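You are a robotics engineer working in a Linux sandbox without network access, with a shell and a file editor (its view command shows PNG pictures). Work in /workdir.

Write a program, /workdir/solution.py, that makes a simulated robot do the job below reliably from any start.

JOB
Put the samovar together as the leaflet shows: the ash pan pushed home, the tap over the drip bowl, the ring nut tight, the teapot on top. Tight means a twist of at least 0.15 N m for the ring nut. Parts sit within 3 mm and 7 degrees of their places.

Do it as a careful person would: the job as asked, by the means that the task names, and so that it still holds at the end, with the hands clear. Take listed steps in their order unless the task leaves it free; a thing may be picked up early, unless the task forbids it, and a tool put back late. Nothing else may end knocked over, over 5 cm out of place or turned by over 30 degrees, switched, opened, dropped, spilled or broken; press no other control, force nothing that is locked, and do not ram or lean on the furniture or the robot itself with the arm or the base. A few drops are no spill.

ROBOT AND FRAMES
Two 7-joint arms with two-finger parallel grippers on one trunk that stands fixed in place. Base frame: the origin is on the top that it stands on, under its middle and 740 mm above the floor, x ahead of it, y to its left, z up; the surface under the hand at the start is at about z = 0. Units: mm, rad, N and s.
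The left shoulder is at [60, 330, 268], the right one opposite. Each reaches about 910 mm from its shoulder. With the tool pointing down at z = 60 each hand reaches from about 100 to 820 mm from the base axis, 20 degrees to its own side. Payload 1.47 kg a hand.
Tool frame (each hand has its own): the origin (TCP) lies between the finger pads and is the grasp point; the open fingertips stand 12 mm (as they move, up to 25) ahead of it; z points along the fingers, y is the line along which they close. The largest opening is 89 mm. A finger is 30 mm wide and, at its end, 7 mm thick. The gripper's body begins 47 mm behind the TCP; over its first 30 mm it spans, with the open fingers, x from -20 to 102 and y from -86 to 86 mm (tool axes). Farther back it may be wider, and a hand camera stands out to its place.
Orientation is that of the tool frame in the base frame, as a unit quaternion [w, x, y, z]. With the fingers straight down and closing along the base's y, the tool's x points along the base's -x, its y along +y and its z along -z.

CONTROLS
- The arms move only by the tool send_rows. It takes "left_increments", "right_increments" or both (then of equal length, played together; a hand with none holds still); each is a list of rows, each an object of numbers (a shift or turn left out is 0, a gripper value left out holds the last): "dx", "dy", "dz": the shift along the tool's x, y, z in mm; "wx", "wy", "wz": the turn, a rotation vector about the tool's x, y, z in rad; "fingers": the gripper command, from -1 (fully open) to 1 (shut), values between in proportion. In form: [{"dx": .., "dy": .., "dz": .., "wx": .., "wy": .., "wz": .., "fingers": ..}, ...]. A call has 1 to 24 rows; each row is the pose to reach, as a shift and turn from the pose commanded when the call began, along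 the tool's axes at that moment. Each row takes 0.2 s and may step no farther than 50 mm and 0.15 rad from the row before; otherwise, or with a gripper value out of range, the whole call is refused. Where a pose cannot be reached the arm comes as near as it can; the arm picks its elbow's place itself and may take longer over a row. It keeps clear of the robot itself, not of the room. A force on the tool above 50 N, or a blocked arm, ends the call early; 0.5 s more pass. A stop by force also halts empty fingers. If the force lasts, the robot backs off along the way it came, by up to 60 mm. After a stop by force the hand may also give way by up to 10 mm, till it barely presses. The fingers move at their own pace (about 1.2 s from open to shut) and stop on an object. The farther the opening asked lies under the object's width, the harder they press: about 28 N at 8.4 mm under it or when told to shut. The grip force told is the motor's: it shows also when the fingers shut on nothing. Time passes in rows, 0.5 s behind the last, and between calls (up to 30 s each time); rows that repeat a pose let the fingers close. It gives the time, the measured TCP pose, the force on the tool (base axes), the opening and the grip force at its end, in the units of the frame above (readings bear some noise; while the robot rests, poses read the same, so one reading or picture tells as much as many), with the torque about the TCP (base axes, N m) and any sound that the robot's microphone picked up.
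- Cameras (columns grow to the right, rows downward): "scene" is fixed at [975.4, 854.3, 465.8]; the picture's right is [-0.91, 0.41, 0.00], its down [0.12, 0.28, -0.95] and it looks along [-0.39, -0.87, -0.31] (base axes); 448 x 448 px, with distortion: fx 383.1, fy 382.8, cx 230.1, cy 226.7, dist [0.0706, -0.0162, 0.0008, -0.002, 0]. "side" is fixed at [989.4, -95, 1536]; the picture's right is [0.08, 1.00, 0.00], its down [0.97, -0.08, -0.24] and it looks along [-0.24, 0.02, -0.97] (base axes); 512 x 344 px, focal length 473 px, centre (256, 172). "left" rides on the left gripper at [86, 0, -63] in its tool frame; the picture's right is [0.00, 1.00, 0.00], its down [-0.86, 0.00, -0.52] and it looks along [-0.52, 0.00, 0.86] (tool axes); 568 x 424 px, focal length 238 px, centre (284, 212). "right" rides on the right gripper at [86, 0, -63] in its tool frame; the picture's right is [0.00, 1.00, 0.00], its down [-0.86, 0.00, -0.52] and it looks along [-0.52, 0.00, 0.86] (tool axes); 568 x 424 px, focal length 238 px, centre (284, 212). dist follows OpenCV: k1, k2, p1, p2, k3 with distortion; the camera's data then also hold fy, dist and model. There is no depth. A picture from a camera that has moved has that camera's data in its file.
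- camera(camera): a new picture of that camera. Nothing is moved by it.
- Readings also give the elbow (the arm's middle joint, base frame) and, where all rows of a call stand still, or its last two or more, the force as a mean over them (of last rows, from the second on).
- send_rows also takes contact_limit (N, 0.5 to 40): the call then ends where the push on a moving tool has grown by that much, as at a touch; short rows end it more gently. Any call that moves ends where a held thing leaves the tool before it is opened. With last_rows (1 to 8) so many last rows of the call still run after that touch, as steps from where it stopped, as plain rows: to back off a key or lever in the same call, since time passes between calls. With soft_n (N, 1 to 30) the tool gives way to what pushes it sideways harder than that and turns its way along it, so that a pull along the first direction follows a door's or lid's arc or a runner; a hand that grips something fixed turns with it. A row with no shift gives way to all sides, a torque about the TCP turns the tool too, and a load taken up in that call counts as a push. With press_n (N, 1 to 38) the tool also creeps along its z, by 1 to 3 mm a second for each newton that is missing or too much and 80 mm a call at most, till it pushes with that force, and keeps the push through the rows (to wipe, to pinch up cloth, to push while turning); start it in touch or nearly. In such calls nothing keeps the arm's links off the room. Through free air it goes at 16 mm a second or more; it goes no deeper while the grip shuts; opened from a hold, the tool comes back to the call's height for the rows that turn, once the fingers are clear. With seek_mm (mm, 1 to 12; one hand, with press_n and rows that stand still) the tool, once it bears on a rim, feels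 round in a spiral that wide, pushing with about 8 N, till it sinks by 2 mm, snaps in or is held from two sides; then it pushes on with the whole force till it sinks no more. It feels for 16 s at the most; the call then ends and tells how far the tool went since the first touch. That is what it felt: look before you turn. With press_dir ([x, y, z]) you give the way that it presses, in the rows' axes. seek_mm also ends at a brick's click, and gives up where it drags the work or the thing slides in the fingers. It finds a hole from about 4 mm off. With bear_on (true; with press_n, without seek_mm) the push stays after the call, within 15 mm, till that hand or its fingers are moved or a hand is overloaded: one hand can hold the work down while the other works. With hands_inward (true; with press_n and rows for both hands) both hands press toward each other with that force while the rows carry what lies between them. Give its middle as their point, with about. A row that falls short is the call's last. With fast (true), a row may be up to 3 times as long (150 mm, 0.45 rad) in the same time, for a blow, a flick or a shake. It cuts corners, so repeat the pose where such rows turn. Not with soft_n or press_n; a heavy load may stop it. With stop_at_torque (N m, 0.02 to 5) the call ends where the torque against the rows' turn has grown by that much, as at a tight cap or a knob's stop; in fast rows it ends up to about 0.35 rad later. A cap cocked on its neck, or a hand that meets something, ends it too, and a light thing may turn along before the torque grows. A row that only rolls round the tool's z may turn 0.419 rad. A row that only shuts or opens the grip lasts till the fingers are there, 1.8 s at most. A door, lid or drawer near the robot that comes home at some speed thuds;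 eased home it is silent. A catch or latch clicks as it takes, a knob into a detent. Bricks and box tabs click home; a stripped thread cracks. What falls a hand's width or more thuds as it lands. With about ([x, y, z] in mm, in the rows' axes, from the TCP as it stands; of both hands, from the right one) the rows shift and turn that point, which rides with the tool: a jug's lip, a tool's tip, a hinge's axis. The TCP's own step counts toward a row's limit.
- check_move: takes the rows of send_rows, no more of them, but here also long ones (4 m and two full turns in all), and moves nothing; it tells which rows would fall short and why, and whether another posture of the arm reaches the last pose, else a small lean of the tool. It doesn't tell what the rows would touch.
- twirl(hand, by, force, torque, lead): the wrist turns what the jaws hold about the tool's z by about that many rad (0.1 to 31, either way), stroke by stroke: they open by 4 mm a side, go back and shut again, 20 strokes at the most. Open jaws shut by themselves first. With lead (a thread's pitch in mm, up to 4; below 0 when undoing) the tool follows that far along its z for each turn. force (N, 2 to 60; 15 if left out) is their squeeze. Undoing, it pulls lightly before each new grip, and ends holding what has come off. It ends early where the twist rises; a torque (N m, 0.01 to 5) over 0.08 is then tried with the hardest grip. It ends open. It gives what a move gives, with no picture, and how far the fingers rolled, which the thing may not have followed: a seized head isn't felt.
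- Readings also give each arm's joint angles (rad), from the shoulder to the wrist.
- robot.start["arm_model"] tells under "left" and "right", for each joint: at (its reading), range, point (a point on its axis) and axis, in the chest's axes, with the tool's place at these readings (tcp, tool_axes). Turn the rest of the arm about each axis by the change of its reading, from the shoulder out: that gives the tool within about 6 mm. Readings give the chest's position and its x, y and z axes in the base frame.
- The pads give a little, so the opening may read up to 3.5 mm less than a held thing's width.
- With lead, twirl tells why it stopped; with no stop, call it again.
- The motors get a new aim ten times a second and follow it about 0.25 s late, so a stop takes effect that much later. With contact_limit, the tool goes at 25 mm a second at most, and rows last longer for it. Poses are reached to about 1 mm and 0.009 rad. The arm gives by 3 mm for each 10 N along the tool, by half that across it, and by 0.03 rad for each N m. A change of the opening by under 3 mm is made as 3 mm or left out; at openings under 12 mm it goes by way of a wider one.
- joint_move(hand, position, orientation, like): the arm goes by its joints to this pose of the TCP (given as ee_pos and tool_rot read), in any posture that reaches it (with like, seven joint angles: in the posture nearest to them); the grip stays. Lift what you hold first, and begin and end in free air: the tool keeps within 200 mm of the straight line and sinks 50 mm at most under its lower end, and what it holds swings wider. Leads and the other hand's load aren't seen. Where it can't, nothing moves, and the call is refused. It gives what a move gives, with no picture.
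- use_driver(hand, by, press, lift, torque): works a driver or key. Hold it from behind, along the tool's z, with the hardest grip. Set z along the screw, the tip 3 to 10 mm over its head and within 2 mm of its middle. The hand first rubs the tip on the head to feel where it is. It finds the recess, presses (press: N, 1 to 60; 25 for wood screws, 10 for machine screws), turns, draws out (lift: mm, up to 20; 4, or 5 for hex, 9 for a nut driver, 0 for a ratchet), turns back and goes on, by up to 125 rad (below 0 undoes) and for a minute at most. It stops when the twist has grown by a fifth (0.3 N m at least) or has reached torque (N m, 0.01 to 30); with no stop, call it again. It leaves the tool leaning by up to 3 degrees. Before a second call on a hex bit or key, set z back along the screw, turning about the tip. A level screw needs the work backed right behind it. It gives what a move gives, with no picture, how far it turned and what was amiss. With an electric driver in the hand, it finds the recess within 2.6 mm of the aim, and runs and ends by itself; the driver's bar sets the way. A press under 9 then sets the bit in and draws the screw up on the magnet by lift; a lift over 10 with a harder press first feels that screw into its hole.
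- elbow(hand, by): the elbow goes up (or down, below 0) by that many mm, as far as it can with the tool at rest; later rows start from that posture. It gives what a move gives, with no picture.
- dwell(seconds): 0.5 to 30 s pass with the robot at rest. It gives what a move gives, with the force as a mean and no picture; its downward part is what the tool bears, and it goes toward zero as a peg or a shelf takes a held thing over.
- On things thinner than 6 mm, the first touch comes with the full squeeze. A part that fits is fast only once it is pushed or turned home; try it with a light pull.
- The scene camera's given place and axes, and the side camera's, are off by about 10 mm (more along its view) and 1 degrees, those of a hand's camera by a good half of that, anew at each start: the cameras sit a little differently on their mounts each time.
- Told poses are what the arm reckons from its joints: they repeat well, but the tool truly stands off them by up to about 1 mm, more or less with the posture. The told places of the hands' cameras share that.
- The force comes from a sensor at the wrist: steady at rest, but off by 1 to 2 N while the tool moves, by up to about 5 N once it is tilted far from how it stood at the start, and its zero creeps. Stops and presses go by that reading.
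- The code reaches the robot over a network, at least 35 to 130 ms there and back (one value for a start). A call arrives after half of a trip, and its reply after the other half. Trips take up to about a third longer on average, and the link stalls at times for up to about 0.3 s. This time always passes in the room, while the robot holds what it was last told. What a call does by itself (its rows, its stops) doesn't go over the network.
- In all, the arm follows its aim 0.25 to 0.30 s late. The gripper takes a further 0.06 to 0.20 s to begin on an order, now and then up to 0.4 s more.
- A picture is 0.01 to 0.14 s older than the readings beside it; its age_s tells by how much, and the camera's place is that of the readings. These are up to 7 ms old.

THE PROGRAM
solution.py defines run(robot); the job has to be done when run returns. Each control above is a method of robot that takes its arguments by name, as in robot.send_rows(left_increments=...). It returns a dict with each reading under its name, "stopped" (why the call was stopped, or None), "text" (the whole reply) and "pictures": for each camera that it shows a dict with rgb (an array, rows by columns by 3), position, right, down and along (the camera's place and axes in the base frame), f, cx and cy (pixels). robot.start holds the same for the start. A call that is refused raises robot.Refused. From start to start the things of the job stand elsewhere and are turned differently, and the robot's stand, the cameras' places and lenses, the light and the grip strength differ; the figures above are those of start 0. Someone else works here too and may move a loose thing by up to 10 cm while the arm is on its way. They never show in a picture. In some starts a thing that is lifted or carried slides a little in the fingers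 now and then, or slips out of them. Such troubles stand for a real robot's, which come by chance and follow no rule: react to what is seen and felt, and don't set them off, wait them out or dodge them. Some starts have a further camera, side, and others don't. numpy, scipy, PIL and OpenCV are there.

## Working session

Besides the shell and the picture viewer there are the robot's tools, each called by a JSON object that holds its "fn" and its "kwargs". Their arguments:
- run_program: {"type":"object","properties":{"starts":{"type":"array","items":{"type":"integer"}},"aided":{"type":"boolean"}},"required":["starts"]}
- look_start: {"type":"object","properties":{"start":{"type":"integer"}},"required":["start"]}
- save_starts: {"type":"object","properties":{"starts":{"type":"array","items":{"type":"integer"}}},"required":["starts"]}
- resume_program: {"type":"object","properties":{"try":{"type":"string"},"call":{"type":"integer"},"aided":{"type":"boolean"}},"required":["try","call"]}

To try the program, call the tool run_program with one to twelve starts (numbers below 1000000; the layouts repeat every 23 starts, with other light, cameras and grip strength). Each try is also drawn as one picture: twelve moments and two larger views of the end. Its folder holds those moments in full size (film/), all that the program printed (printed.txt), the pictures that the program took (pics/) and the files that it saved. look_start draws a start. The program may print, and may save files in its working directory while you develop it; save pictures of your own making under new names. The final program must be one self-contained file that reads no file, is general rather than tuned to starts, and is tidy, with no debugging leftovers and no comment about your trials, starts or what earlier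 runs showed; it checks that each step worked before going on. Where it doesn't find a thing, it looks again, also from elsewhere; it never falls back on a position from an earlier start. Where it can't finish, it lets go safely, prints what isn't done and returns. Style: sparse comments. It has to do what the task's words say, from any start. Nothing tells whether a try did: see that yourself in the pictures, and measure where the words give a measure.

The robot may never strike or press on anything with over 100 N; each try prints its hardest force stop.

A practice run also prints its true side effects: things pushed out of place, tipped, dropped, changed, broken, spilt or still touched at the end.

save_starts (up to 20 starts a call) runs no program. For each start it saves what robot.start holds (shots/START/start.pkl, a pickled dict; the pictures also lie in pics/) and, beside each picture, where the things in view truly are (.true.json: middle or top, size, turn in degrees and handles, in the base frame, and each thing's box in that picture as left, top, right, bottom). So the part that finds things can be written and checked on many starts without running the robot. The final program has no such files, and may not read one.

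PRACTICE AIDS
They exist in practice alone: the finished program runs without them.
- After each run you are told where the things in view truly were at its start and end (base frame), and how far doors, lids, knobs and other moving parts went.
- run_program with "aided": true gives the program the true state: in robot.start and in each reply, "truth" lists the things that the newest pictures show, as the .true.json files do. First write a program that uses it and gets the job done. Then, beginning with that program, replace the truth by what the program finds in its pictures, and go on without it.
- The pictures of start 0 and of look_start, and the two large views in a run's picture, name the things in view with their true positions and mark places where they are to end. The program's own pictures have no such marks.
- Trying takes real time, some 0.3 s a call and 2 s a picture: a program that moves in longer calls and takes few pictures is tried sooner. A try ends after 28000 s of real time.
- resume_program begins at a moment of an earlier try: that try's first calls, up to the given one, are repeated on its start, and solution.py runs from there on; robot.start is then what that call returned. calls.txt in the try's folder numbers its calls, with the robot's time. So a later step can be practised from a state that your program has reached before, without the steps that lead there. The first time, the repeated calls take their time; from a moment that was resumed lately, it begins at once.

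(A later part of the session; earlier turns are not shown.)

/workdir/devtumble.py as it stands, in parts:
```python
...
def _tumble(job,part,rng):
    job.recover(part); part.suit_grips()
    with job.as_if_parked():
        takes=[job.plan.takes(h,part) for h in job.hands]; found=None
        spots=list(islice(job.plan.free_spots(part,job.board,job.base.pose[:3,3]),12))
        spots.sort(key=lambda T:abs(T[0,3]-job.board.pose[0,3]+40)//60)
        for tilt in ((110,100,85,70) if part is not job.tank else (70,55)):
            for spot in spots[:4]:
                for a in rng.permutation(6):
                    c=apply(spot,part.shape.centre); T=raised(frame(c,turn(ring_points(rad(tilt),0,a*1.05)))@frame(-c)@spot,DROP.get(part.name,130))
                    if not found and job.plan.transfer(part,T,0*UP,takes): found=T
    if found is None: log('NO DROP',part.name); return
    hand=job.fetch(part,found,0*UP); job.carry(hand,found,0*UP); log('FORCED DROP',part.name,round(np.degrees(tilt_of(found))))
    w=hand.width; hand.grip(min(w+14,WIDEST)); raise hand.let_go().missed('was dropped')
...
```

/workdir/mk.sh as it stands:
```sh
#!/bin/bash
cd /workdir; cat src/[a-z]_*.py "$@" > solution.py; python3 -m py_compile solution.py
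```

```bash
cd /workdir; sed -i 's/if not found and job/if found is None and job/' devtumble.py; ./mk.sh devtail.py devtumble.py; cat devtail.py; cat src/c_parts.py; cat lg.sh
```

```text
# ---- development only
import pickle,time,functools,traceback
np.set_printoptions(precision=1,suppress=True,linewidth=200)
TN={'samovar base':('samovar base',(42.2,0,128)),'ash pan':('ash pan',(0,16.7,17)),'drip bowl':('drip bowl',(0,0,16)),'sealing ring':('sealing ring',(0,0,4)),'samovar tank':('samovar tank',(23,0,59)),'tap key':('tap key',(0,0,26)),'tank lid':('tank lid',(0,0,15)),'ring nut':('ring nut',(0,0,9)),'crown':('samovar crown',(0,0,20)),'teapot':('small teapot',(0,0,33)),'infuser':('tea infuser',(0,0,23)),'teapot lid':('teapot lid',(0,0,21.5)),'leaflet':('samovar leaflet',(0,0,132.5))}
LOGF=open('log.txt','w'); TRUTH={}; FRESH={}; ST=dict(t=0,n=0,pic=0,job=None); T0=time.time()
def log(*a): print(f"{ST['t']:.0f}s#{ST['n']}",*a,file=LOGF,flush=True)
def tpose(name,t,board=None):
    c=np.array(t['centre'],float); d=0
    if board is not None and t['tilt']>2:
        l=apply(inv(board),c); d=(0 if l[0]>0 else np.pi) if abs(l[0])-165>abs(l[1])-430 else np.sign(l[1])*np.pi/2
    R=turn(rad(t['tilt'])*np.array([-np.sin(d),np.cos(d),0]))@about_z(rad(t['yaw']-90))
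    return frame(c-R@TN[name][1],R)
class Proxy:
    def __init__(s,r):
        s.r=r; s.start=r.start; s.Refused=r.Refused
        for t in r.start.get('truth') or []: TRUTH[t['name']]=t
    def __getattr__(s,k):
        def f(**kw):
            ST['n']+=1
            try: r=getattr(s.r,k)(**kw)
            except s.Refused as e: log('  REFUSED',k,e,kw if k=='joint_move' else ''); raise
            ST['t']=r.get('time_s',ST['t'])
            if k=='camera':
                FRESH.clear()
                for t in r.get('truth') or []: TRUTH[t['name']]=FRESH[t['name']]=t
                r['pictures'][kw['camera']]['truth']=dict(FRESH)
                return r
            h=kw.get('hand') or ('left' if 'left_increments' in kw else 'right'); rows=kw.get(h+'_increments')
            if h+'_ee_pos' in r:
                d=np.array([rows[-1].get(a,0) for a in('dx','dy','dz')]) if rows else ''
                x=' qerr %.2f'%abs(np.array(r[h+'_joint angles'])-kw['like']).max() if 'like' in kw else ''
                log('  ',h[0],k[:5],d,{a:b for a,b in kw.items() if a not in('hand','position','orientation','like',h+'_increments')} or '','at',np.array(r[h+'_ee_pos']),'F',np.array(r[h+'_force']),'w',r[h+'_width'],r[h+'_grasp_force'],x,r['stopped'] or '',np.round(r[h+'_joint angles'],2).tolist() if 'blocked' in (r['stopped'] or '') else '',*[l for l in r['text'].split('\n') if 'sound' in l.lower() or 'heard' in l.lower()])
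            if k in('twirl',) or 'stop_at_torque' in kw: log('    TEXT',r[h+'_wrist_torque'],r['text'][r['text'].find('chest axes'):][60:].replace('\n',' | '))
            return r
        return f
_view=Hand.view
def view(s,picture):
    v=_view(s,picture); pose=s.pose_in(picture); v.id=ST['pic']; ST['pic']+=1; j=ST['job']
    pickle.dump(dict(picture={k:picture[k] for k in('f','cx','cy')},png=cv2.imencode('.png',picture['rgb'])[1],pose=pose,mount=s.mount,width=s.width,hand=s.name,truth=picture.get('truth'),call=ST['n'],poses={t.name:t.pose for t in j.plan.things},load=s.load and s.load.name,held=s.held),open(f'view{v.id}.pkl','wb'))
    return v
Hand.view=view
def versus(part,T):
    t=TRUTH.get(TN.get(part.name,[0])[0])
    if not t: return ''
    e=(np.degrees(yaw_of(T))+90-t['yaw']+180/part.turns)%(360/part.turns)-180/part.turns
    return f"err {apply(T,TN[part.name][1])-t['centre']} tilt {np.degrees(tilt_of(T)):.1f}/{t['tilt']}"+(f" yaw {e:.1f}" if part.turns<ROUND else '')+('' if t['name'] in FRESH else ' (old)')
_refit=Job.refit
def refit(s,part,views,*a,**k):
    T,m=_refit(s,part,views,*a,**k); ST.get('quiet') or log('   fit',part.name,[v.id for v in views],f'm={m:.2f}',T[:3,3],versus(part,T)); return T,m
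Job.refit=refit
_fit=fit
def fit(*a,**k):
    r=_fit(*a,**k); ST['m']=r[1]; return r
_sight=Job.sight
def sight(s,part,views,focus):
    M=_sight(s,part,views,focus); log('   sight',f"m={ST['m']:.2f}",apply(M,focus)-focus,'yaw %.1f'%np.degrees(yaw_of(M)),versus(part.on,M@part.on.pose)); return M
Job.sight=sight
_measure=Job.measure
def measure(s,part,views):
    r=_measure(s,part,views); t=TRUTH.get(TN[part.name][0]); o=TRUTH.get(TN[part.on.name][0]); h=part.nearest_home()
    log('   MEASURED',part.name,r,h[:3,:3].T@(part.pose[:3,3]-h[:3,3]),'ang %.1f'%np.degrees(apart(part.pose,h)[1]),*(['true',h[:3,:3].T@(tpose(part.name,t)[:3,3]-apply(tpose(part.on.name,dict(o,tilt=0)),part.at)),t['tilt'],versus(part,part.pose)] if t and o else [])); return r
Job.measure=measure
_interpret=Job.interpret
def interpret(s,*a):
    ST['quiet']=1
    try: _interpret(s,*a)
    finally: ST['quiet']=0
    for p in [s.board,s.leaflet,s.base]+s.loose(): log('   found',p.name,*(['NONE'] if p.pose is None else [p.pose[:3,3],'yaw %.0f tilt %.0f'%(np.degrees(yaw_of(p.pose)),np.degrees(tilt_of(p.pose))),versus(p,p.pose)]))
Job.interpret=interpret
def quietly(name,after):
    f=getattr(Job,name)
    def g(s,*a,**k):
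        q=ST.get('quiet'); ST['quiet']=1
        try: r=f(s,*a,**k)
        finally: ST['quiet']=q
        if not q: after(r,*a)
        return r
    setattr(Job,name,g)
quietly('settle',lambda r,p,vs,st:log('   settle',p.name,[v.id for v in vs],f'm={r[1]:.2f}',r[0][:3,3],versus(p,r[0])))
quietly('find',lambda r,ps,*a:[log('   find',p.name,*(['NONE'] if p.pose is None else [p.pose[:3,3],'tilt %.0f'%np.degrees(tilt_of(p.pose)),versus(p,p.pose)])) for p in ps])
quietly('check_load',lambda r,h,v:log('   held',h.load.name,v.id,h.load.pose[:3,3],versus(h.load,h.load.pose),'m=%.2f'%ST['job'].refit(h.load,[v],HELD,blurs=FINE)[1] if 0 else ''))
def traced(cls,name):
    f=getattr(cls,name)
    def g(s,*a,**k):
        log(name,*[x.name for x in a if hasattr(x,'name')],f'(real {time.time()-T0:.0f} cpu {time.process_time():.0f})')
        try: return f(s,*a,**k)
        except Setback as e:
            if not hasattr(e,'told'): e.told=1; log('SETBACK',name,e); ST.setdefault('sb',[]).append(f"{ST['n']}:{e}")
            raise
    setattr(cls,name,g)
for n in 'mount take grasp insert feed set_down put_away set_aside tighten inspect survey search locate adjust measure square_up'.split():
    if hasattr(Job,n): traced(Job,n)
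_init=Job.__init__
def init(s,robot): _init(s,robot); ST['job']=s
Job.__init__=init
def report(job):
    b=TRUTH.get('samovar base')
    for p in job.parts if b else []:
        t=TRUTH.get(TN[p.name][0])
        if t: log('REL',p.name,apply(inv(tpose('samovar base',b)),tpose(p.name,t)[:3,3]),'yaw',t['yaw']-b['yaw'],'tilt',t['tilt'])
_run=run
def run(robot):
    robot=Proxy(robot)
    try: _run(robot)
    except Exception: log(traceback.format_exc()); print(traceback.format_exc()[-400:])
    report(ST['job']); log('END',ST.get('sb'))


# ---------------------------------------------------------------- gripper

WIDEST = 88.7
MOUNT = frame([86.35, 0, -63.2], about_y(-.5437) @ about_z(np.pi / 2))


def linkage(width):
    sin = (width / 2 - 8.94) / 55
    return sin, np.sqrt(1 - sin ** 2)


def fingertip(width):
    return 55 * linkage(width)[1] - 30


def gripper_balls(width):
    """The gripper as balls (x, y, z, radius) in the tool frame."""
    (sin, cos), tip = linkage(width), fingertip(width)
    side = [(x, width / 2 + 4, tip - z, 4) for x in (-12, -4, 4, 12) for z in (4, 11, 18)]
    side += [(x, width / 2 + 6.5, tip - z, 6.5) for x in (-10, 0, 10) for z in (26, 36)]
    side += [(x, y + along * sin + out * cos, z + along * cos - out * sin, 9) for x in (-7, 7)
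             for y, z, along, out in ((20, -76, 55, 0), (20, -76, 35, 0), (35, -91, 55, 0), (35, -91, 47, 16),
                                      (35, -91, 28, 14))]
    side += [(0, 10, -67, 21), (0, 31, -67, 21), (0, 22, -95, 31), (0, 16, -125, 37)]
    camera = [(86, 0, -63, 19), (72, 0, -77, 9), (60, 0, -89, 9), (48, 0, -102, 9)]
    return np.r_[side, np.multiply(side, [1, -1, 1, 1]), camera]


def gripper_corners(width):
    """Corner points of the blocks that stand in the hand camera's picture."""
    tip = fingertip(width)
    blocks = [((-15, 18), (0, 8), (-30, 0)), ((-15, 18), (0, 14), (-45, -18)), ((-15, 12), (0, 30), (-70, -42))]
    corners = [np.array(list(product(*block))) + [0, width / 2, tip] for block in blocks]
    body = np.array(list(product((-22, 22), (-55, 55), (-60, -45))), float)
    return corners + [c * [1, -1, 1] for c in corners] + [body]


def pinches(point, depth, width, headings, pitches):
    """Tool poses that take a band of that depth, with the fingers reaching down to `point`."""
    pad = np.array(list(product(np.linspace(-16, 16, 33), [0], fingertip(width) - np.arange(36))))
    poses = []
    for heading, pitch in product(rad(headings), rad(pitches)):
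        R = hand_axes(heading, pitch)
        p = pad @ R.T
        low = p[:, 2].min()
        poses.append(frame(np.subtract(point, [*p[p[:, 2] < low + depth, :2].mean(0), low]), R))
    return poses


# ---------------------------------------------------------------- parts

ROUND = 24
FALLEN, UPTURNED = .9, 1.95
SIDEWAYS = frame(R=[[0, 0, 1], [1, 0, 0], [0, 1, 0]])
PITCHES = (-60, -45, -30, -15, 0, 15, 30, 45, 60)


class Setback(Exception):
    """A step didn't work out."""


def from_foot(point, depth, width, pitches):
    """The hold for a part that stands on its head, with the fingers reaching down to `point`."""
    grips = [G @ frame((0, 0, -10 * (abs(pitch) > 70))) for pitch in pitches
             for G in pinches(np.multiply(point, [-1, 1, -1]), depth, width, [0], [pitch])]
    return [width], frame(R=about_y(np.pi)) @ grips, ROUND, [0]


def by_waist(shape):
    r = norm(shape.skin[:, :2], axis=1)
    reach = min(shape.skin[r > r.max() - .3, 2].mean() + 8, shape.skin[:, 2].max() - 1.5)
    return from_foot((0, 0, reach), 12, 2 * r.max(), (-110, -95, -80, -72, -30, 40, 50, 58, 66, 80, 95))


class Part:
    """A thing on the table. A loose part belongs `at` a point of the part it goes `on`, coming from `entry`."""

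    def __init__(self, name, shape, turns=ROUND, on=None, at=(0, 0, 0), entry=(0, 0, 0), grips=(), width=0, lying=None,
                 upturned=None, gape=22, squeeze=16, margin=4, drop=0, play=(0,), push=(5, 6), short=2.5, leeway=2.8,
                 plain=.5, sight=None, heavy=False, exposed=False, fin=None):
        self.name, self.shape, self.turns, self.heavy, self.exposed = name, shape, turns, heavy, exposed
        self.on, self.at, self.entry = on, np.array(at, float), np.array(entry, float)
        standing = [width], grips, turns, play
        lying = lying or standing
        self.holds = standing, lying, upturned or (by_waist(shape) if on and turns == ROUND else lying)
        self.gape, self.squeeze, self.margin, self.drop = gape, squeeze, margin, drop
        self.push, self.short, self.leeway, self.plain, self.fin = push, short, leeway, plain, fin
        self.sight = shape.centre if sight is None else sight
        self.pose, self.placed, self.lost, self.tried = None, False, False, []
        cells = np.unique((shape.skin // (4 + shape.radius / 10)).astype(int), axis=0, return_index=True)[1]
        self.balls = np.c_[shape.skin[cells], np.full(len(cells), 2)]
        self.suit_grips()

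    def suit_grips(self):
        """Choose the hold for the way it lies: its widths by quarter turns, grips, turns allowed and play."""
        tilt = 0 if self.pose is None else tilt_of(self.pose)
        self.widths, grips, self.spins, play = self.holds[np.searchsorted([FALLEN, UPTURNED], tilt)]
        self.width, self.grips, self.play = self.widths[0], np.reshape(grips, (-1, 4, 4)), rad(play)
        self.opening = min(self.width + self.gape, WIDEST)

    def awkwardness(self):
        cost = 2.5 * np.arctan2(self.grips[:, 2, 0], -self.grips[:, 2, 2]) ** 2
        # a loop handle wants the whole pad, and the camera a view of the pot
        return 5 * cost + 1.2 * (self.grips[:, 1, 0] > 0) if self.name == 'teapot' else cost

    def twins(self, T, count):
        return np.array([T @ upright((0, 0, 0), 2 * np.pi * k / count) for k in range(count)])

    def centre(self):
        return apply(self.pose, self.shape.centre)

    def lowest(self, T):
        return apply(T, self.shape.skin)[:, 2].min()

    def distance(self, other):
        return norm((self.centre() - other.centre())[:2])

    def home(self):
        guide = self.on
        while guide.turns > 1:
            guide = guide.on
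        return upright(apply(self.on.pose, self.at), yaw_of(guide.pose))

    def seated(self):
        """Its place, turned as it is now."""
        return upright(self.home()[:3, 3], yaw_of(self.pose))

    def nearest_home(self):
        """Its place, turned as little from its present pose as its symmetry allows."""
        if self.turns == ROUND:
            return self.seated()
        return max(self.twins(self.home(), self.turns), key=lambda T: T[:3, 0] @ self.pose[:3, 0])

    def count_placed(self):
        self.pose, self.placed, self.lost = self.seated(), True, False

    def missed(self, how):
        self.placed, self.lost = False, True
        return Setback(f'the {self.name} {how}')

    def lead_in(self):
        """Where the hand lets go of it, and the way from there back to where it is free."""
        home = self.home()
        return raised(home, self.drop), home[:3, :3] @ self.entry - self.drop * UP


def bodies(parts):
    return [(part.shape, part.pose) for part in parts]


def make_base():
    half = [(-54.5, 58), (-51, 66.5), (-42.5, 70), (56, 70), (132, 41), (140, 29.5)]
    grips = [upright((0, 0, 0), a) @ G for a in np.arange(4) * np.pi / 2 for x in (31, 36)
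             for G in pinches((x, 0, 26), 18, 78, [0], (-30, -45, -60))]
    return Part('samovar base', Shape(
        brass=[Prism(half + [(x, -y) for x, y in half[::-1]], 0, 7.5), box(-39, 39, -39, 39, 40.5, 44),
               box(31.5, 35.5, -36, 36, 7.5, 40.5), box(-35.5, -31.5, -36, 36, 7.5, 40.5),
               box(-31.5, 31.5, -36, -33, 7.5, 40.5, False), tube(0, 27, 44, 75, drawn=False),
               tube(0, 35.5, 75, 80), tube(22, 24.5, 7.5, 9.5, x=103.3)],
        copper=[Lathe([(16.5, 80), (19.75, 80), (19.75, 253.7), (16.5, 256.5)])]),
        turns=1, margin=1, sight=(30, 0, 90), heavy=True, width=78, grips=grips)


def make_tank(base):
    bar = [(0, -28.5), (6, -28.5), (8.2, -12), (8.2, 12), (6, 28.5), (0, 28.5)]
    wall = [(22.5, 0), (36, 0), (55, 25), (64, 50), (64, 118), (59.5, 118), (59.5, 50), (52, 26), (37, 9), (22.5, 9)]
    tap = [(0, 9.5), (4.2, 9.5), (5.4, 19.5), (10, 23.7), (10, 47), (7.5, 47), (7.5, 24), (0, 24)]
    stays = [rod((19 * x, 59 * y, 92), (24 * x, 98 * y, 96.5), 3) for x, y in product((-1, 1), repeat=2)]
    grips = [upright((0, 0, 0), a) @ G for a in np.arange(24) * np.pi / 12
             for G in pinches((61.7, 0, 88), 30, 4.5, (90, -90), (30, 45, 60))]
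    shape = Shape(steel=[Lathe(wall)], dark=[Lathe(bar, frame([0, y, 96.5]) @ SIDEWAYS) for y in (-98, 98)],
                  brass=[Lathe(tap, frame([100, 0, 0])), rod((58, 0, 33.5), (91, 0, 33.5), 4.8), *stays])
    shape.material[(shape.material == 'steel') & ((shape.skin * shape.facing)[:, :2].sum(1) > 0)] = 'brass'
    return Part('samovar tank', shape, turns=1, on=base, at=(0, 0, 88), entry=(0, 0, 168), grips=grips, width=9.5,
                gape=16, push=(9, 12), short=10, leeway=3.5,
                fin=(pinches((100, 0, 33), 12, 20, (0, 180), PITCHES[2:-2]), 20, 44))


def make_key(tank):
    head = [(4.5, 27), (11.8, 39.5), (11.8, 42.5), (2.8, 52)]
    edgewise = [frame(R=about_y(-np.pi / 2)) @ G for low in (-4, -2)
                for G in pinches((41, 0, low), 7, 23.6, (0, 180), PITCHES[1:-1])]
    leaning = frame((0, 0, 43), about_y(.11)) @ pinches((0, 0, 0), 8, 6, (90, -90), PITCHES[2:-2])
    return Part('tap key', Shape(
        brass=[Lathe([(0, 0), (5, 0), (5.5, 24), (7.5, 24), (7.5, 27), (0, 27)])],
        dark=[Prism(head + [(-y, z) for y, z in head[::-1]], -3, 3, SIDEWAYS)]),
        turns=2, on=tank, at=(100.3, 0, 23), entry=(0, 0, 24), drop=6, push=(3, 3.5), short=4, exposed=True,
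        play=(0, -15, 15, -30, 30, -45, 45), width=6, grips=pinches((0, 0, 39), 11, 6, [90], PITCHES),
        plain=.35, lying=([23.6, 6], edgewise, ROUND, [0]), fin=(leaning, 6, 18))


def make_teapot(crown):
    body = [(0, 0), (30.8, 0), (30.8, 2), (39.3, 14), (46.5, 31), (43, 46), (34.5, 57), (27.3, 64), (27.3, 66),
            (24, 66), (23.5, 62), (38, 48), (43, 31), (38, 17), (26, 5.5), (0, 5.5)]
    loop = [(0, 40, 50.5), (0, 65, 52), (0, 72, 38), (0, 65, 27), (0, 42, 22)]
    grips = [G for pitch in PITCHES
             for G in pinches((0, 66 + (pitch / 22) ** 2, 22 - abs(pitch) / 5.5), 30, 9, (90, -90), [pitch])]
    return Part('teapot', Shape(china=[
        Lathe(body), rod((0, -42, 25), (0, -60, 40), 7, 5.5), rod((0, -60, 40), (0, -72, 61.5), 5.5, 4),
        *(rod(a, b, 4.5) for a, b in zip(loop, loop[1:]))]),
        turns=1, on=crown, at=(0, 0, 32.5), entry=(0, 0, 7.5), width=9, gape=20, drop=1, short=4, leeway=2,
        grips=grips)


def make_parts():
    """The base and the loose parts in the leaflet's order."""
    base = make_base()
    pan = Part('ash pan', Shape(
        black=[box(-28, 28, -32.5, 33, 0, 24)], brass=[box(-33.5, 33.5, 33, 36, 0, 33.5), box(-5, 5, 36, 58, 3, 6)],
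        dark=[Lathe([(0, 7), (7.3, 7), (7.3, 27.5), (5, 30), (0, 30)], frame([0, 58.5, 0]))]),
        turns=1, on=base, at=(0, 3.3, 7.5), entry=(0, 65.5, 0), width=14.5, gape=20, push=(2.5, 6),
        grips=pinches((0, 66, 10), 18, 14.5, (90, -90), (-22, -15, -9, -4, 4, 9, 15, 30))
        + pinches((0, 58.5, 10), 18, 14.5, np.r_[45:136:15, -135:-44:15], PITCHES))
    bowl = Part('drip bowl', Shape(copper=[Lathe(
        [(0, 0), (20.5, 0), (20.5, 4.5), (27, 14), (28.9, 32), (25.9, 32), (25.4, 14), (17.3, 4), (0, 4)])]),
        on=base, at=(103.7, 0, 7.5), entry=(0, 0, 3), width=57, exposed=True,
        grips=pinches((0, 0, 16), 16, 57, [0], PITCHES))
    ring = Part('sealing ring', Shape(rubber=[tube(21.3, 30, 0, 8)]), on=base, at=(0, 0, 80), entry=(0, 0, 176),
                width=60, squeeze=6, drop=135, short=10, grips=pinches((0, 0, 1), 7, 60, [0], PITCHES))
    tank = make_tank(base)
    key = make_key(tank)
    knob = [(0, 10), (7.2, 10), (7.2, 28), (5.5, 29.5), (0, 29.5)]
    lid = Part('tank lid', Shape(
        brass=[Lathe([(57, 0), (59, 0), (59, 5.5), (65, 5.5), (65, 8), (34, 18), (30, 22), (21.5, 22), (21.5, 17),
                      (57, 5)])], dark=[Lathe(knob, frame([0, y, 0])) for y in (-52, 52)]),
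        turns=2, on=tank, at=(0, 0, 112.5), entry=(0, 0, 50), width=14.4, gape=14, short=4,
        grips=pinches((0, 52, 19), 10, 14.4, (0, 180), PITCHES),
        upturned=from_foot((0, 41.5, 25), 8, 46, (-50, -40, -30, -22, 30, 40, 50)))
    nut = Part('ring nut', Shape(copper=[tube(20.8, 27.8, 0, 18)]), on=base, at=(0, 0, 222), entry=(0, 0, 34),
               width=55.5, short=16, grips=pinches((0, 0, 5), 13, 55.5, [0], PITCHES))
    crown = Part('crown', Shape(brass=[Lathe(
        [(22.2, 0), (24.8, 0), (24.8, 21), (37, 32.5), (37.8, 40), (35, 40), (33.3, 32.5), (24.3, 32.5), (22.2, 24)])]),
        on=base, at=(0, 0, 240), entry=(0, 0, 16), width=75.5, short=6,
        grips=pinches((0, 0, 24), 16, 75.5, [0], PITCHES))
    teapot = make_teapot(crown)
    infuser = Part('infuser', Shape(steel=[Lathe(
        [(0, 0), (19.5, 0), (22, 36), (27, 36), (27, 46), (22.5, 46), (18.8, 1.5), (0, 1.5)])]),
        on=teapot, at=(0, 0, 30.5), entry=(0, 0, 36), width=54, short=6, plain=.38,
        grips=pinches((0, 0, 37), 9, 54, [0], PITCHES))
    cap = Part('teapot lid', Shape(
        china=[Lathe([(0, 0), (20, 0), (20, 7), (26.8, 7), (26.8, 10), (18, 17), (5, 23), (0, 23)])],
        brass=[Lathe([(0, 23), (3, 23), (3, 25), (7, 30), (7, 37), (1.5, 43), (0, 43)])]),
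        on=infuser, at=(0, 0, 39.5), entry=(0, 0, 7), width=14, short=4.5, plain=.25,
        grips=pinches((0, 0, 25), 12, 14, [0], PITCHES))
    return base, [pan, bowl, ring, tank, key, lid, nut, crown, teapot, infuser, cap]


def make_fixtures():
    board = Part('board', Shape(25, wood=[box(-165, 165, -430, 430, 0, 12)]), turns=2, margin=0)
    edgewise = upright((0, 0, 0), -np.pi / 2) @ SIDEWAYS
    leaflet = Part('leaflet', Shape(25, china=[Prism([(-96, 0), (96, 0), (-55, 265)], -210, 210, edgewise)]),
                   turns=1, margin=12)
    stand = Part('key stand', Shape(wood=[tube(5.5, 12, 0, 16)]), at=(108, -222, 12))
    return board, leaflet, stand
#!/bin/bash
# lg.sh run from to : compact log
awk -v a="$2" -v b="$3" '{split($1,x,"#"); n=x[2]+0} n>=a && n<=b' runs/$1/log.txt | grep -v "^[^ ]*    [lr] joint .*qerr [0-9.]* *$" | sed -E "s/ +/ /g; s/\[ /[/g; s/ \]/]/g; s/'contact_limit'/c/; s/, 'soft_n': 1.5/ s/; s/the force on the tool cha/F/; s/send_ //; s/stopped in row ([0-9]+) \([a-z ]+\): (.{25}).*(heard.*)?/STOP\1 \2 \3/; s/\(real.*//; s/the force on the tool cha/F/; s/samovar //" | cut -c1-${4:-170}
```

{"fn": "run_program", "kwargs": {"starts": [7016,7018,7019,7022], "aided": true}}

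```text
start 7016: the program ran to its end; ended at 1219 s after 561 calls; force stops 0; side effects: none; picture: runs/025_start7016/film.png
truly, at the start (base frame, mm): samovar base middle [592.0, -125.0, 140.0], turned 90.0 degrees; ash pan middle [727.0, 178.0, 29.0], turned -56.0 degrees; drip bowl middle [757.0, -174.0, 24.0], turned -94.0 degrees; sealing ring middle [690.0, -260.0, 16.0], turned 90.0 degrees; samovar tank middle [513.0, -340.0, 71.0], turned 90.0 degrees; tap key middle [662.0, -328.0, 38.0], turned 8.0 degrees; tank lid middle [453.0, 240.0, 27.0], turned -147.0 degrees; samovar crown middle [488.0, -528.0, 32.0], turned 24.0 degrees; small teapot middle [429.0, -27.0, 45.0], turned -93.0 degrees; tea infuser middle [580.0, 34.0, 35.0], turned 3.0 degrees; teapot lid middle [661.0, 1.0, 34.0], turned -17.0 degrees; ring nut middle [663.0, -490.0, 21.0], turned -52.0 degrees; turkish delight box middle [286.0, 160.0, 11.0], turned -174.0 degrees; dried mint box middle [280.0, 260.0, 9.0], turned 175.0 degrees; fruit leather pack middle [155.0, 180.0, 9.0], turned 172.0 degrees; samovar leaflet middle [259.0, -346.0, 133.0], turned 85.0 degrees
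truly, at the end (base frame, mm): samovar base middle [592.0, -125.0, 140.0], turned 90.0 degrees; ash pan middle [517.0, 17.0, 61.0], turned 42.0 degrees; drip bowl middle [455.0, -514.0, 28.0], turned 149.0 degrees; sealing ring middle [690.0, -260.0, 16.0], turned 90.0 degrees; samovar tank middle [496.0, -348.0, 71.0], turned -127.0 degrees; tap key middle [662.0, -328.0, 38.0], turned 8.0 degrees; tank lid middle [543.0, 228.0, 27.0], turned 37.0 degrees; samovar crown middle [628.0, -400.0, 32.0], turned 68.0 degrees; small teapot middle [580.0, -487.0, 45.0], turned -104.0 degrees; tea infuser middle [618.0, -27.0, 36.0], turned -19.0 degrees; teapot lid middle [676.0, 226.0, 34.0], turned 12.0 degrees; ring nut middle [663.0, -490.0, 21.0], turned -52.0 degrees
truly, parts that move: big cooker oven dial turns from 0 (shut) to 260 (open) degrees: 0 at the start, 0 to 0 on the way, 0 at the end

start 7018: the program ran to its end; ended at 1002 s after 511 calls; force stops 0; side effects: sv bowl was dropped, not set down; sv pot was dropped, not set down; sv pan was dropped, not set down; sv crown was dropped, not set down; picture: runs/025_start7018/film.png
truly, at the start (base frame, mm): samovar base middle [594.0, -135.0, 140.0], turned 90.0 degrees; ash pan middle [605.0, 6.0, 29.0], turned 104.0 degrees; drip bowl middle [738.0, 43.0, 28.0], turned 66.0 degrees; sealing ring middle [671.0, -268.0, 16.0], turned 11.0 degrees; samovar tank middle [514.0, -350.0, 71.0], turned 90.0 degrees; tap key middle [726.0, -115.0, 38.0], turned -66.0 degrees; tank lid middle [489.0, 268.0, 27.0], turned 69.0 degrees; samovar crown middle [535.0, -603.0, 20.0], turned -71.0 degrees; small teapot middle [482.0, 51.0, 45.0], turned 90.0 degrees; tea infuser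 middle [653.0, 202.0, 35.0], turned 6.0 degrees; teapot lid middle [762.0, 207.0, 28.0], turned 161.0 degrees; ring nut middle [741.0, -421.0, 21.0], turned 66.0 degrees; samovar leaflet middle [255.0, -368.0, 133.0], turned 95.0 degrees; turkish delight box middle [286.0, 160.0, 11.0], turned -174.0 degrees; dried mint box middle [280.0, 260.0, 9.0], turned 175.0 degrees; samovar board middle [582.0, -135.0, 14.0], turned 90.0 degrees
truly, at the end (base frame, mm): samovar base middle [594.0, -135.0, 140.0], turned 90.0 degrees; ash pan middle [685.0, 32.0, 29.0], turned -171.0 degrees; drip bowl middle [457.0, -445.0, 28.0], turned 60.0 degrees; sealing ring middle [671.0, -268.0, 16.0], turned 11.0 degrees; samovar tank middle [496.0, -317.0, 71.0], turned 154.0 degrees; tap key middle [726.0, -115.0, 38.0], turned -66.0 degrees; tank lid middle [503.0, 252.0, 27.0], turned -91.0 degrees; samovar crown middle [599.0, 140.0, 32.0], turned 71.0 degrees; small teapot middle [478.0, 57.0, 45.0], turned 90.0 degrees; tea infuser middle [588.0, 257.0, 36.0], turned 62.0 degrees; teapot lid middle [588.0, -462.0, 27.0], turned 43.0 degrees; ring nut middle [741.0, -421.0, 21.0], turned 66.0 degrees; samovar leaflet middle [255.0, -368.0, 133.0], turned 95.0 degrees

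start 7019: the program ran to its end; ended at 1117 s after 529 calls; force stops 0; side effects: sv pot on the floor; sv crown was dropped, not set down; sv pot was dropped, not set down; sv bowl was dropped, not set down; picture: runs/025_start7019/film.png
truly, at the start (base frame, mm): samovar base middle [543.0, -75.0, 140.0], turned 90.0 degrees; ash pan middle [535.0, 139.0, 29.0], turned -89.0 degrees; drip bowl middle [376.0, -15.0, 28.0], turned 86.0 degrees; sealing ring middle [681.0, -307.0, 16.0], turned 29.0 degrees; samovar tank middle [463.0, -290.0, 71.0], turned 90.0 degrees; tap key middle [688.0, -36.0, 38.0], turned -59.0 degrees; tank lid middle [416.0, 309.0, 27.0], turned -33.0 degrees; samovar crown middle [459.0, -503.0, 32.0], turned 62.0 degrees; small teapot middle [430.0, 111.0, 45.0], turned 90.0 degrees; tea infuser middle [602.0, 312.0, 35.0], turned 163.0 degrees; teapot lid middle [686.0, 176.0, 34.0], turned 117.0 degrees; ring nut middle [647.0, -423.0, 21.0], turned 168.0 degrees; samovar leaflet middle [235.0, -322.0, 133.0], turned 87.0 degrees; samovar board middle [530.0, -75.0, 14.0], turned 90.0 degrees; turkish delight box middle [236.0, 210.0, 11.0], turned -174.0 degrees; dried mint box middle [230.0, 310.0, 9.0], turned 175.0 degrees
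truly, at the end (base frame, mm): samovar base middle [543.0, -75.0, 140.0], turned 90.0 degrees; ash pan middle [581.0, 150.0, 26.0], turned -159.0 degrees; drip bowl middle [647.0, -205.0, 28.0], turned -108.0 degrees; sealing ring middle [681.0, -307.0, 16.0], turned 29.0 degrees; samovar tank middle [504.0, -293.0, 71.0], turned 119.0 degrees; tap key middle [688.0, -36.0, 38.0], turned -59.0 degrees; tank lid middle [466.0, 278.0, 27.0], turned 3.0 degrees; samovar crown middle [145.0, -464.0, 33.0], turned 172.0 degrees; small teapot middle [1027.0, 31.0, -698.0], turned -176.0 degrees; tea infuser middle [625.0, 76.0, 35.0], turned -75.0 degrees; teapot lid middle [533.0, -507.0, 20.0], turned 17.0 degrees; ring nut middle [647.0, -423.0, 21.0], turned 168.0 degrees; samovar leaflet middle [245.0, -321.0, 133.0], turned 86.0 degrees; samovar board middle [530.0, -75.0, 14.0], turned 90.0 degrees
truly, parts that move: big cooker oven dial turns from 0 (shut) to 260 (open) degrees: 0 at the start, 0 to 0 on the way, 0 at the end
ST['m']:.2f}",apply(M,focus)-focus,'yaw %.1f'%np.degrees(yaw_of(M)),versus(part.on,M@part.on.pose)); return M
                                                                                                                                         ~^~~~~~~~~~~~~
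ValueError: matmul: Input operand 1 does not have enough dimensions (has 0, gufunc core with signature (n?,k),(k,m?)->(n?,m?) requires 1)

start 7022: the program ran to its end; ended at 741 s after 363 calls; force stops 0; side effects: sv bowl was dropped, not set down; sv crown was dropped, not set down; sv pan was dropped, not set down; picture: runs/025_start7022/film.png
truly, at the start (base frame, mm): samovar base middle [592.0, -125.0, 140.0], turned 90.0 degrees; ash pan middle [595.0, 36.0, 29.0], turned 90.0 degrees; drip bowl middle [755.0, 28.0, 24.0], turned -117.0 degrees; sealing ring middle [749.0, -219.0, 15.0], turned 51.0 degrees; samovar tank middle [513.0, -340.0, 71.0], turned 90.0 degrees; tap key middle [468.0, -188.0, 38.0], turned -144.0 degrees; tank lid middle [546.0, 274.0, 27.0], turned -159.0 degrees; samovar crown middle [479.0, -527.0, 32.0], turned 30.0 degrees; small teapot middle [480.0, 61.0, 45.0], turned 90.0 degrees; tea infuser middle [707.0, 135.0, 35.0], turned 18.0 degrees; teapot lid middle [676.0, 292.0, 34.0], turned -163.0 degrees; ring nut middle [686.0, -469.0, 21.0], turned 176.0 degrees; samovar leaflet middle [253.0, -379.0, 133.0], turned 80.0 degrees; turkish delight box middle [286.0, 160.0, 11.0], turned -174.0 degrees; dried mint box middle [280.0, 260.0, 9.0], turned 175.0 degrees; samovar board middle [580.0, -125.0, 14.0], turned 90.0 degrees
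truly, at the end (base frame, mm): samovar base middle [592.0, -125.0, 140.0], turned 90.0 degrees; ash pan middle [615.0, 49.0, 29.0], turned -90.0 degrees; drip bowl middle [535.0, 206.0, 28.0], turned 74.0 degrees; sealing ring middle [749.0, -219.0, 15.0], turned 51.0 degrees; samovar tank middle [485.0, -263.0, 71.0], turned -138.0 degrees; tap key middle [468.0, -152.0, 20.0], turned 172.0 degrees; tank lid middle [654.0, 267.0, 45.0], turned 113.0 degrees; samovar crown middle [590.0, -496.0, 32.0], turned 156.0 degrees; small teapot middle [475.0, 61.0, 45.0], turned 86.0 degrees; tea infuser middle [644.0, 177.0, 35.0], turned 21.0 degrees; teapot lid middle [668.0, 296.0, 34.0], turned -162.0 degrees; ring nut middle [686.0, -469.0, 21.0], turned 176.0 degrees; samovar leaflet middle [253.0, -379.0, 133.0], turned 80.0 degrees
truly, parts that move: big cooker oven dial turns from 0 (shut) to 260 (open) degrees: 0 at the start, 0 to 0 on the way, 0 at the end
```

```bash
cd /workdir; for s in 7016 7018 7019 7022; do echo == $s; grep -E "RESULT|FORCED|HELD OK|NO DROP|SETBACK|tumble| find |Trace|Error" runs/025_start$s/log.txt | cut -c1-260; done
```

```text
== 7016
116s#54 FORCED DROP tank lid 110
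122s#58 tumble: the tank lid was dropped
130s#65    find tank lid [538.9 223.   43.8] tilt 177 err [-0.5  0.7  1.9] tilt 176.6/180 yaw 67.2
175s#78 SETBACK take the tank lid has moved
175s#78 SETBACK rescue the tank lid has moved
219s#95 SETBACK set_aside the tank lid slipped out
219s#95 SETBACK rescue the tank lid slipped out
233s#103    find tank lid [542.5 228.3  42.4] tilt 177 err [0.2 1.  0.4] tilt 176.6/180 yaw 75.3
265s#111 SETBACK take the tank lid has moved
265s#111 SETBACK rescue the tank lid has moved
265s#111 RESULT FAIL tank lid the tank lid has moved {'name': 'tank lid', 'centre': [543.0, 228.0, 27.0], 'size': [130.0, 130.0, 30.0], 'yaw': 37.0, 'tilt': 180, 'foot_top_z': [12.0, 42.0]}
320s#141 FORCED DROP infuser 110
326s#145 tumble: the infuser was dropped
343s#156    find infuser [627.1  -6.8  32. ] tilt 80 err [-0.9  0.4 -0.1] tilt 80.2/80
491s#221 SETBACK rescue the infuser is out of reach
570s#256 SETBACK rescue the infuser is out of reach
570s#256 RESULT FAIL infuser the infuser is out of reach {'name': 'tea infuser', 'centre': [614.0, -26.0, 36.0], 'size': [54.0, 54.0, 46.0], 'yaw': -16.0, 'tilt': 80, 'foot_top_z': [-5.0, 78.0]}
611s#274 FORCED DROP crown 110
616s#278 tumble: the crown was dropped
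634s#289    find crown [486.5 100.4  34.8] tilt 70 err [-0.1  1.2 -1.2] tilt 69.5/69
656s#298 SETBACK take the crown has moved
656s#298 SETBACK rescue the crown has moved
692s#316 HELD OK crown
706s#324 RESULT ok crown err [ -0.5  -1.2 -30.2] tilt 0.2/1
716s#329 SETBACK inspect the drip bowl is not where it was
716s#329 tumble: the drip bowl is not where it was
727s#335    find drip bowl [ 751.  -173.6    8.8] tilt 28 err [ 1.5  0.5 -1.1] tilt 27.8/28
762s#352 HELD OK drip bowl
779s#361 RESULT ok drip bowl err [  1.8   0.2 -30.4] tilt 0.2/1
810s#378 tumble: the teapot lid cannot be put with this grip
823s#386 RESULT ok teapot lid err [  0.7  -1.8 -27.6] tilt 0.2/4
865s#403 FORCED DROP samovar tank 70
870s#407 tumble: the samovar tank was dropped
880s#415    find samovar tank [ 514.5 -361.4   12. ] tilt 0 err [0.  0.4 0. ] tilt 0.0/0 yaw 0.3
880s#415 RESULT ok samovar tank err [0.  0.4 0. ] tilt 0.0/0 yaw 0.3
926s#431 FORCED DROP ash pan 110
931s#435 tumble: the ash pan was dropped
944s#444    find ash pan [515.   28.2  44.1] tilt 83 err [ 0.6 -3.3  1.8] tilt 82.7/90 yaw 50.5
1146s#531 SETBACK inspect the crown is not where it was
1146s#531 SETBACK rescue the crown is not where it was
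1154s#538    find crown [ 628.3 -399.6   12. ] tilt 0 err [0.3 0.4 0. ] tilt 0.0/0
1176s#544 SETBACK rescue the ash pan is out of reach
1193s#549 SETBACK rescue the ash pan is out of reach
1193s#549 RESULT FAIL ash pan the ash pan is out of reach {'name': 'ash pan', 'centre': [517.0, 17.0, 61.0], 'size': [99.0, 68.0, 34.0], 'yaw': 42.0, 'tilt': 90, 'foot_top_z': [12.0, 111.0]}
1202s#554 SETBACK inspect the teapot is not where it was
1202s#554 tumble: the teapot is not where it was
1207s#560    find teapot [ 581.  -486.6   12. ] tilt 0 err [ 1.   0.4 -0. ] tilt 0.0/0 yaw -0.4
1207s#560 RESULT ok teapot err [ 1.   0.4 -0. ] tilt 0.0/0 yaw -0.4
== 7018
115s#54 FORCED DROP tank lid 110
120s#58 tumble: the tank lid was dropped
132s#66    find tank lid [503.9 251.6  12. ] tilt 0 err [ 0.9 -0.4  0. ] tilt 0.0/0 yaw 0.1
132s#66 RESULT ok tank lid err [ 0.9 -0.4  0. ] tilt 0.0/0 yaw 0.1
172s#88 FORCED DROP infuser 110
178s#92 tumble: the infuser was dropped
191s#101    find infuser [582.7 235.6  31.2] tilt 79 err [ 0.9  0.4 -0.5] tilt 79.2/80
210s#109 SETBACK take the infuser has moved
210s#109 SETBACK rescue the infuser has moved
224s#117 SETBACK take the infuser has moved
224s#117 SETBACK rescue the infuser has moved
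224s#117 RESULT FAIL infuser the infuser has moved {'name': 'tea infuser', 'centre': [588.0, 257.0, 36.0], 'size': [54.0, 54.0, 46.0], 'yaw': 63.0, 'tilt': 80, 'foot_top_z': [5.0, 68.0]}
256s#133 FORCED DROP crown 110
262s#137 tumble: the crown was dropped
279s#148    find crown [609.3 135.8  34.2] tilt 69 err [ 0.5  0.2 -1.6] tilt 68.8/69
321s#165 HELD OK crown
333s#173 RESULT ok crown err [  1.2  -1.6 -29.8] tilt 0.2/0
380s#202 FORCED DROP drip bowl 110
385s#206 tumble: the drip bowl was dropped
396s#215    find drip bowl [ 525.  -439.5   29.3] tilt 63 err [ 1.   1.1 -0.4] tilt 63.1/65
504s#259 HELD OK drip bowl
519s#267 RESULT ok drip bowl err [ -0.7   0.7 -28.3] tilt 0.2/0
568s#298 FORCED DROP teapot lid 110
573s#302 tumble: the teapot lid was dropped
598s#316    find teapot lid [ 588.3 -458.1   29.1] tilt 55 err [-4.3 20.9 14.4] tilt 55.1/123
614s#320 SETBACK inspect the teapot lid is not where it was
614s#320 SETBACK rescue the teapot lid is not where it was
621s#326    find teapot lid [ 587.7 -458.4   28.5] tilt 54 err [-4.7 20.3 14.2] tilt 53.7/123
646s#338 SETBACK grasp the grip missed the teapot lid
646s#338 SETBACK rescue the grip missed the teapot lid
668s#351 SETBACK grasp the grip missed the teapot lid
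668s#351 SETBACK rescue the grip missed the teapot lid
668s#351 RESULT FAIL teapot lid the grip missed the teapot lid {'name': 'teapot lid', 'centre': [588.0, -462.0, 27.0], 'size': [54.0, 54.0, 43.0], 'yaw': 43.0, 'tilt': 123, 'foot_top_z': [-16.0, 71.0]}
704s#367 FORCED DROP samovar tank 70
709s#371 tumble: the samovar tank was dropped
717s#378    find samovar tank [ 486.9 -337.7   12. ] tilt 0 err [ 1.1 -0.1  0. ] tilt 0.0/0 yaw -0.2
717s#378 RESULT ok samovar tank err [ 1.1 -0.1  0. ] tilt 0.0/0 yaw -0.2
762s#394 FORCED DROP ash pan 110
768s#398 tumble: the ash pan was dropped
783s#408    find ash pan [654.3  44.3  12. ] tilt 0 err [1.4 0.4 0. ] tilt 0.0/0 yaw -0.0
833s#433 RESULT ok ash pan err [0.1 0.2 0. ] tilt 0.0/0 yaw -0.4
867s#451 FORCED DROP teapot 110
872s#455 tumble: the teapot was dropped
896s#468    find teapot [576.5  14.9  42. ] tilt 66 err [-0.8  0.2  0.6] tilt 65.8/65 yaw -19.7
983s#501 HELD OK teapot
998s#509 RESULT ok teapot err [  0.5  -0.9 -28.4] tilt 0.3/0 yaw 0.2
== 7019
130s#61 tumble: the arm was stopped on its way
145s#68 RESULT ok tank lid err [  0.8  -0.4 -27.7] tilt 0.3/2 yaw 0.4
193s#95 FORCED DROP infuser 110
199s#99 tumble: the infuser was dropped
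215s#110    find infuser [ 580.2 -438.4   31.9] tilt 80 err [-1.   1.  -0.1] tilt 80.0/80
258s#127 HELD OK infuser
285s#147 RESULT ok infuser err [  0.2   0.2 -29.3] tilt 0.0/1
321s#164 FORCED DROP crown 110
327s#168 tumble: the crown was dropped
342s#177    find crown NONE
355s#181 SETBACK measure the crown is not in its place
401s#215 SETBACK locate the crown was not found
401s#215 SETBACK rescue the crown was not found
438s#220 SETBACK measure the crown is not in its place
482s#254 SETBACK locate the crown was not found
482s#254 SETBACK rescue the crown was not found
482s#254 RESULT FAIL crown the crown was not found {'name': 'samovar crown', 'centre': [141.0, -465.0, 33.0], 'size': [76.0, 76.0, 40.0], 'yaw': 158.0, 'tilt': 74, 'foot_top_z': [-11.0, 77.0]}
544s#271 FORCED DROP drip bowl 110
550s#275 tumble: the drip bowl was dropped
564s#285    find drip bowl [ 457.8 -505.    32.2] tilt 98 err [-1.1  0.6  0.1] tilt 97.5/98
604s#302 HELD OK drip bowl
617s#310 RESULT ok drip bowl err [  1.7  -1.4 -28.7] tilt 0.1/1
652s#328 FORCED DROP teapot lid 110
658s#332 tumble: the teapot lid was dropped
680s#346    find teapot lid [ 530.7 -505.    22.8] tilt 31 err [-9.5 10.6 21.2] tilt 31.4/146
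711s#359 SETBACK grasp the grip missed the teapot lid
711s#359 SETBACK rescue the grip missed the teapot lid
737s#371 SETBACK grasp the grip missed the teapot lid
737s#371 SETBACK rescue the grip missed the teapot lid
737s#371 RESULT FAIL teapot lid the grip missed the teapot lid {'name': 'teapot lid', 'centre': [533.0, -507.0, 20.0], 'size': [54.0, 54.0, 43.0], 'yaw': 17.0, 'tilt': 146, 'foot_top_z': [-19.0, 58.0]}
771s#389 FORCED DROP samovar tank 70
776s#393 tumble: the samovar tank was dropped
789s#402    find samovar tank [ 414.5 -307.5   43.5] tilt 52 err [-0.4  0.3 -0.7] tilt 51.9/52 yaw -12.5
855s#418 HELD OK samovar tank
877s#426 RESULT ok samovar tank err [  1.7   0.5 -28.1] tilt 0.4/1 yaw 0.1
911s#443 FORCED DROP ash pan 110
916s#447 tumble: the ash pan was dropped
931s#457    find ash pan [517.5 181.7  44.1] tilt 83 err [-0.1 -3.9  1.8] tilt 82.7/90 yaw 39.5
995s#483 SETBACK inspect the ash pan is not where it was
995s#483 SETBACK rescue the ash pan is not where it was
1003s#489    find ash pan [581.6 175.6  14.6] tilt 7 err [0.3 0.8 7.4] tilt 6.9/171 yaw -0.1
1003s#489 RESULT ok ash pan err [0.3 0.8 7.4] tilt 6.9/171 yaw -0.1
1048s#507 FORCED DROP teapot 110
1054s#511 tumble: the teapot was dropped
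1080s#524    find teapot NONE
1117s#529 Traceback (most recent call last):
    persist(step); log('RESULT ok',name,versus(part,part.pose))
ValueError: matmul: Input operand 1 does not have enough dimensions (has 0, gufunc core with signature (n?,k),(k,m?)->(n?,m?) requires 1)
== 7022
130s#67 FORCED DROP tank lid 110
135s#71 tumble: the tank lid was dropped
146s#79    find tank lid [661.9 271.7  14.4] tilt 11 err [  5.2   5.1 -15.8] tilt 10.5/20 yaw -1.7
146s#79 RESULT ok tank lid err [  5.2   5.1 -15.8] tilt 10.5/20 yaw -1.7
189s#93 SETBACK grasp the grip missed the infuser
189s#93 tumble: the grip missed the infuser
189s#93 RESULT ok infuser err [0.8 0.7 0. ] tilt 0.0/0
220s#109 FORCED DROP crown 110
225s#113 tumble: the crown was dropped
234s#121    find crown [ 591.4 -494.3   12. ] tilt 0 err [1.4 1.7 0. ] tilt 0.0/0
234s#121 RESULT ok crown err [1.4 1.7 0. ] tilt 0.0/0
273s#137 FORCED DROP drip bowl 110
279s#141 tumble: the drip bowl was dropped
291s#151    find drip bowl [598.9 155.7  30.1] tilt 65 err [ 1.1  0.7 -0.1] tilt 65.1/65
326s#163 SETBACK grasp the fingers met something at the drip bowl
326s#163 SETBACK rescue the fingers met something at the drip bowl
352s#174 SETBACK grasp the fingers met something at the drip bowl
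352s#174 SETBACK rescue the fingers met something at the drip bowl
352s#174 RESULT FAIL drip bowl the fingers met something at the drip bowl {'name': 'drip bowl', 'centre': [602.0, 141.0, 37.0], 'size': [58.0, 58.0, 32.0], 'yaw': 13.0, 'tilt': 65, 'foot_top_z': [0.0, 74.0]}
364s#181 SETBACK inspect the teapot lid is not where it was
364s#181 tumble: the teapot lid is not where it was
373s#187    find teapot lid [643.3 178.5  56.3] tilt 167 err [ -24.  -122.3    1.4] tilt 167.0/0
459s#222 SETBACK take the teapot lid has moved
459s#222 SETBACK rescue the teapot lid has moved
475s#231 SETBACK take the teapot lid has moved
475s#231 SETBACK rescue the teapot lid has moved
475s#231 RESULT FAIL teapot lid the teapot lid has moved {'name': 'teapot lid', 'centre': [668.0, 296.0, 34.0], 'size': [54.0, 54.0, 43.0], 'yaw': -162.0, 'tilt': 0, 'foot_top_z': [12.0, 55.0]}
514s#247 FORCED DROP samovar tank 70
519s#251 tumble: the samovar tank was dropped
527s#258    find samovar tank [ 501.5 -278.8   12. ] tilt 0 err [1.1 1.3 0. ] tilt 0.0/0 yaw 0.0
527s#258 RESULT ok samovar tank err [1.1 1.3 0. ] tilt 0.0/0 yaw 0.0
595s#288 FORCED DROP ash pan 110
601s#292 tumble: the ash pan was dropped
616s#303    find ash pan [573.3  72.9  44.5] tilt 89 err [0.9 0.7 0.4] tilt 89.3/90 yaw -77.9
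679s#330 HELD OK ash pan
696s#339 RESULT ok ash pan err [  2.1  -0.3 -28.5] tilt 0.3/1 yaw -0.0
720s#354 tumble: the teapot cannot be put with this grip
735s#362 RESULT ok teapot err [  0.6  -6.4 -52.5] tilt 0.2/15 yaw -0.1
```

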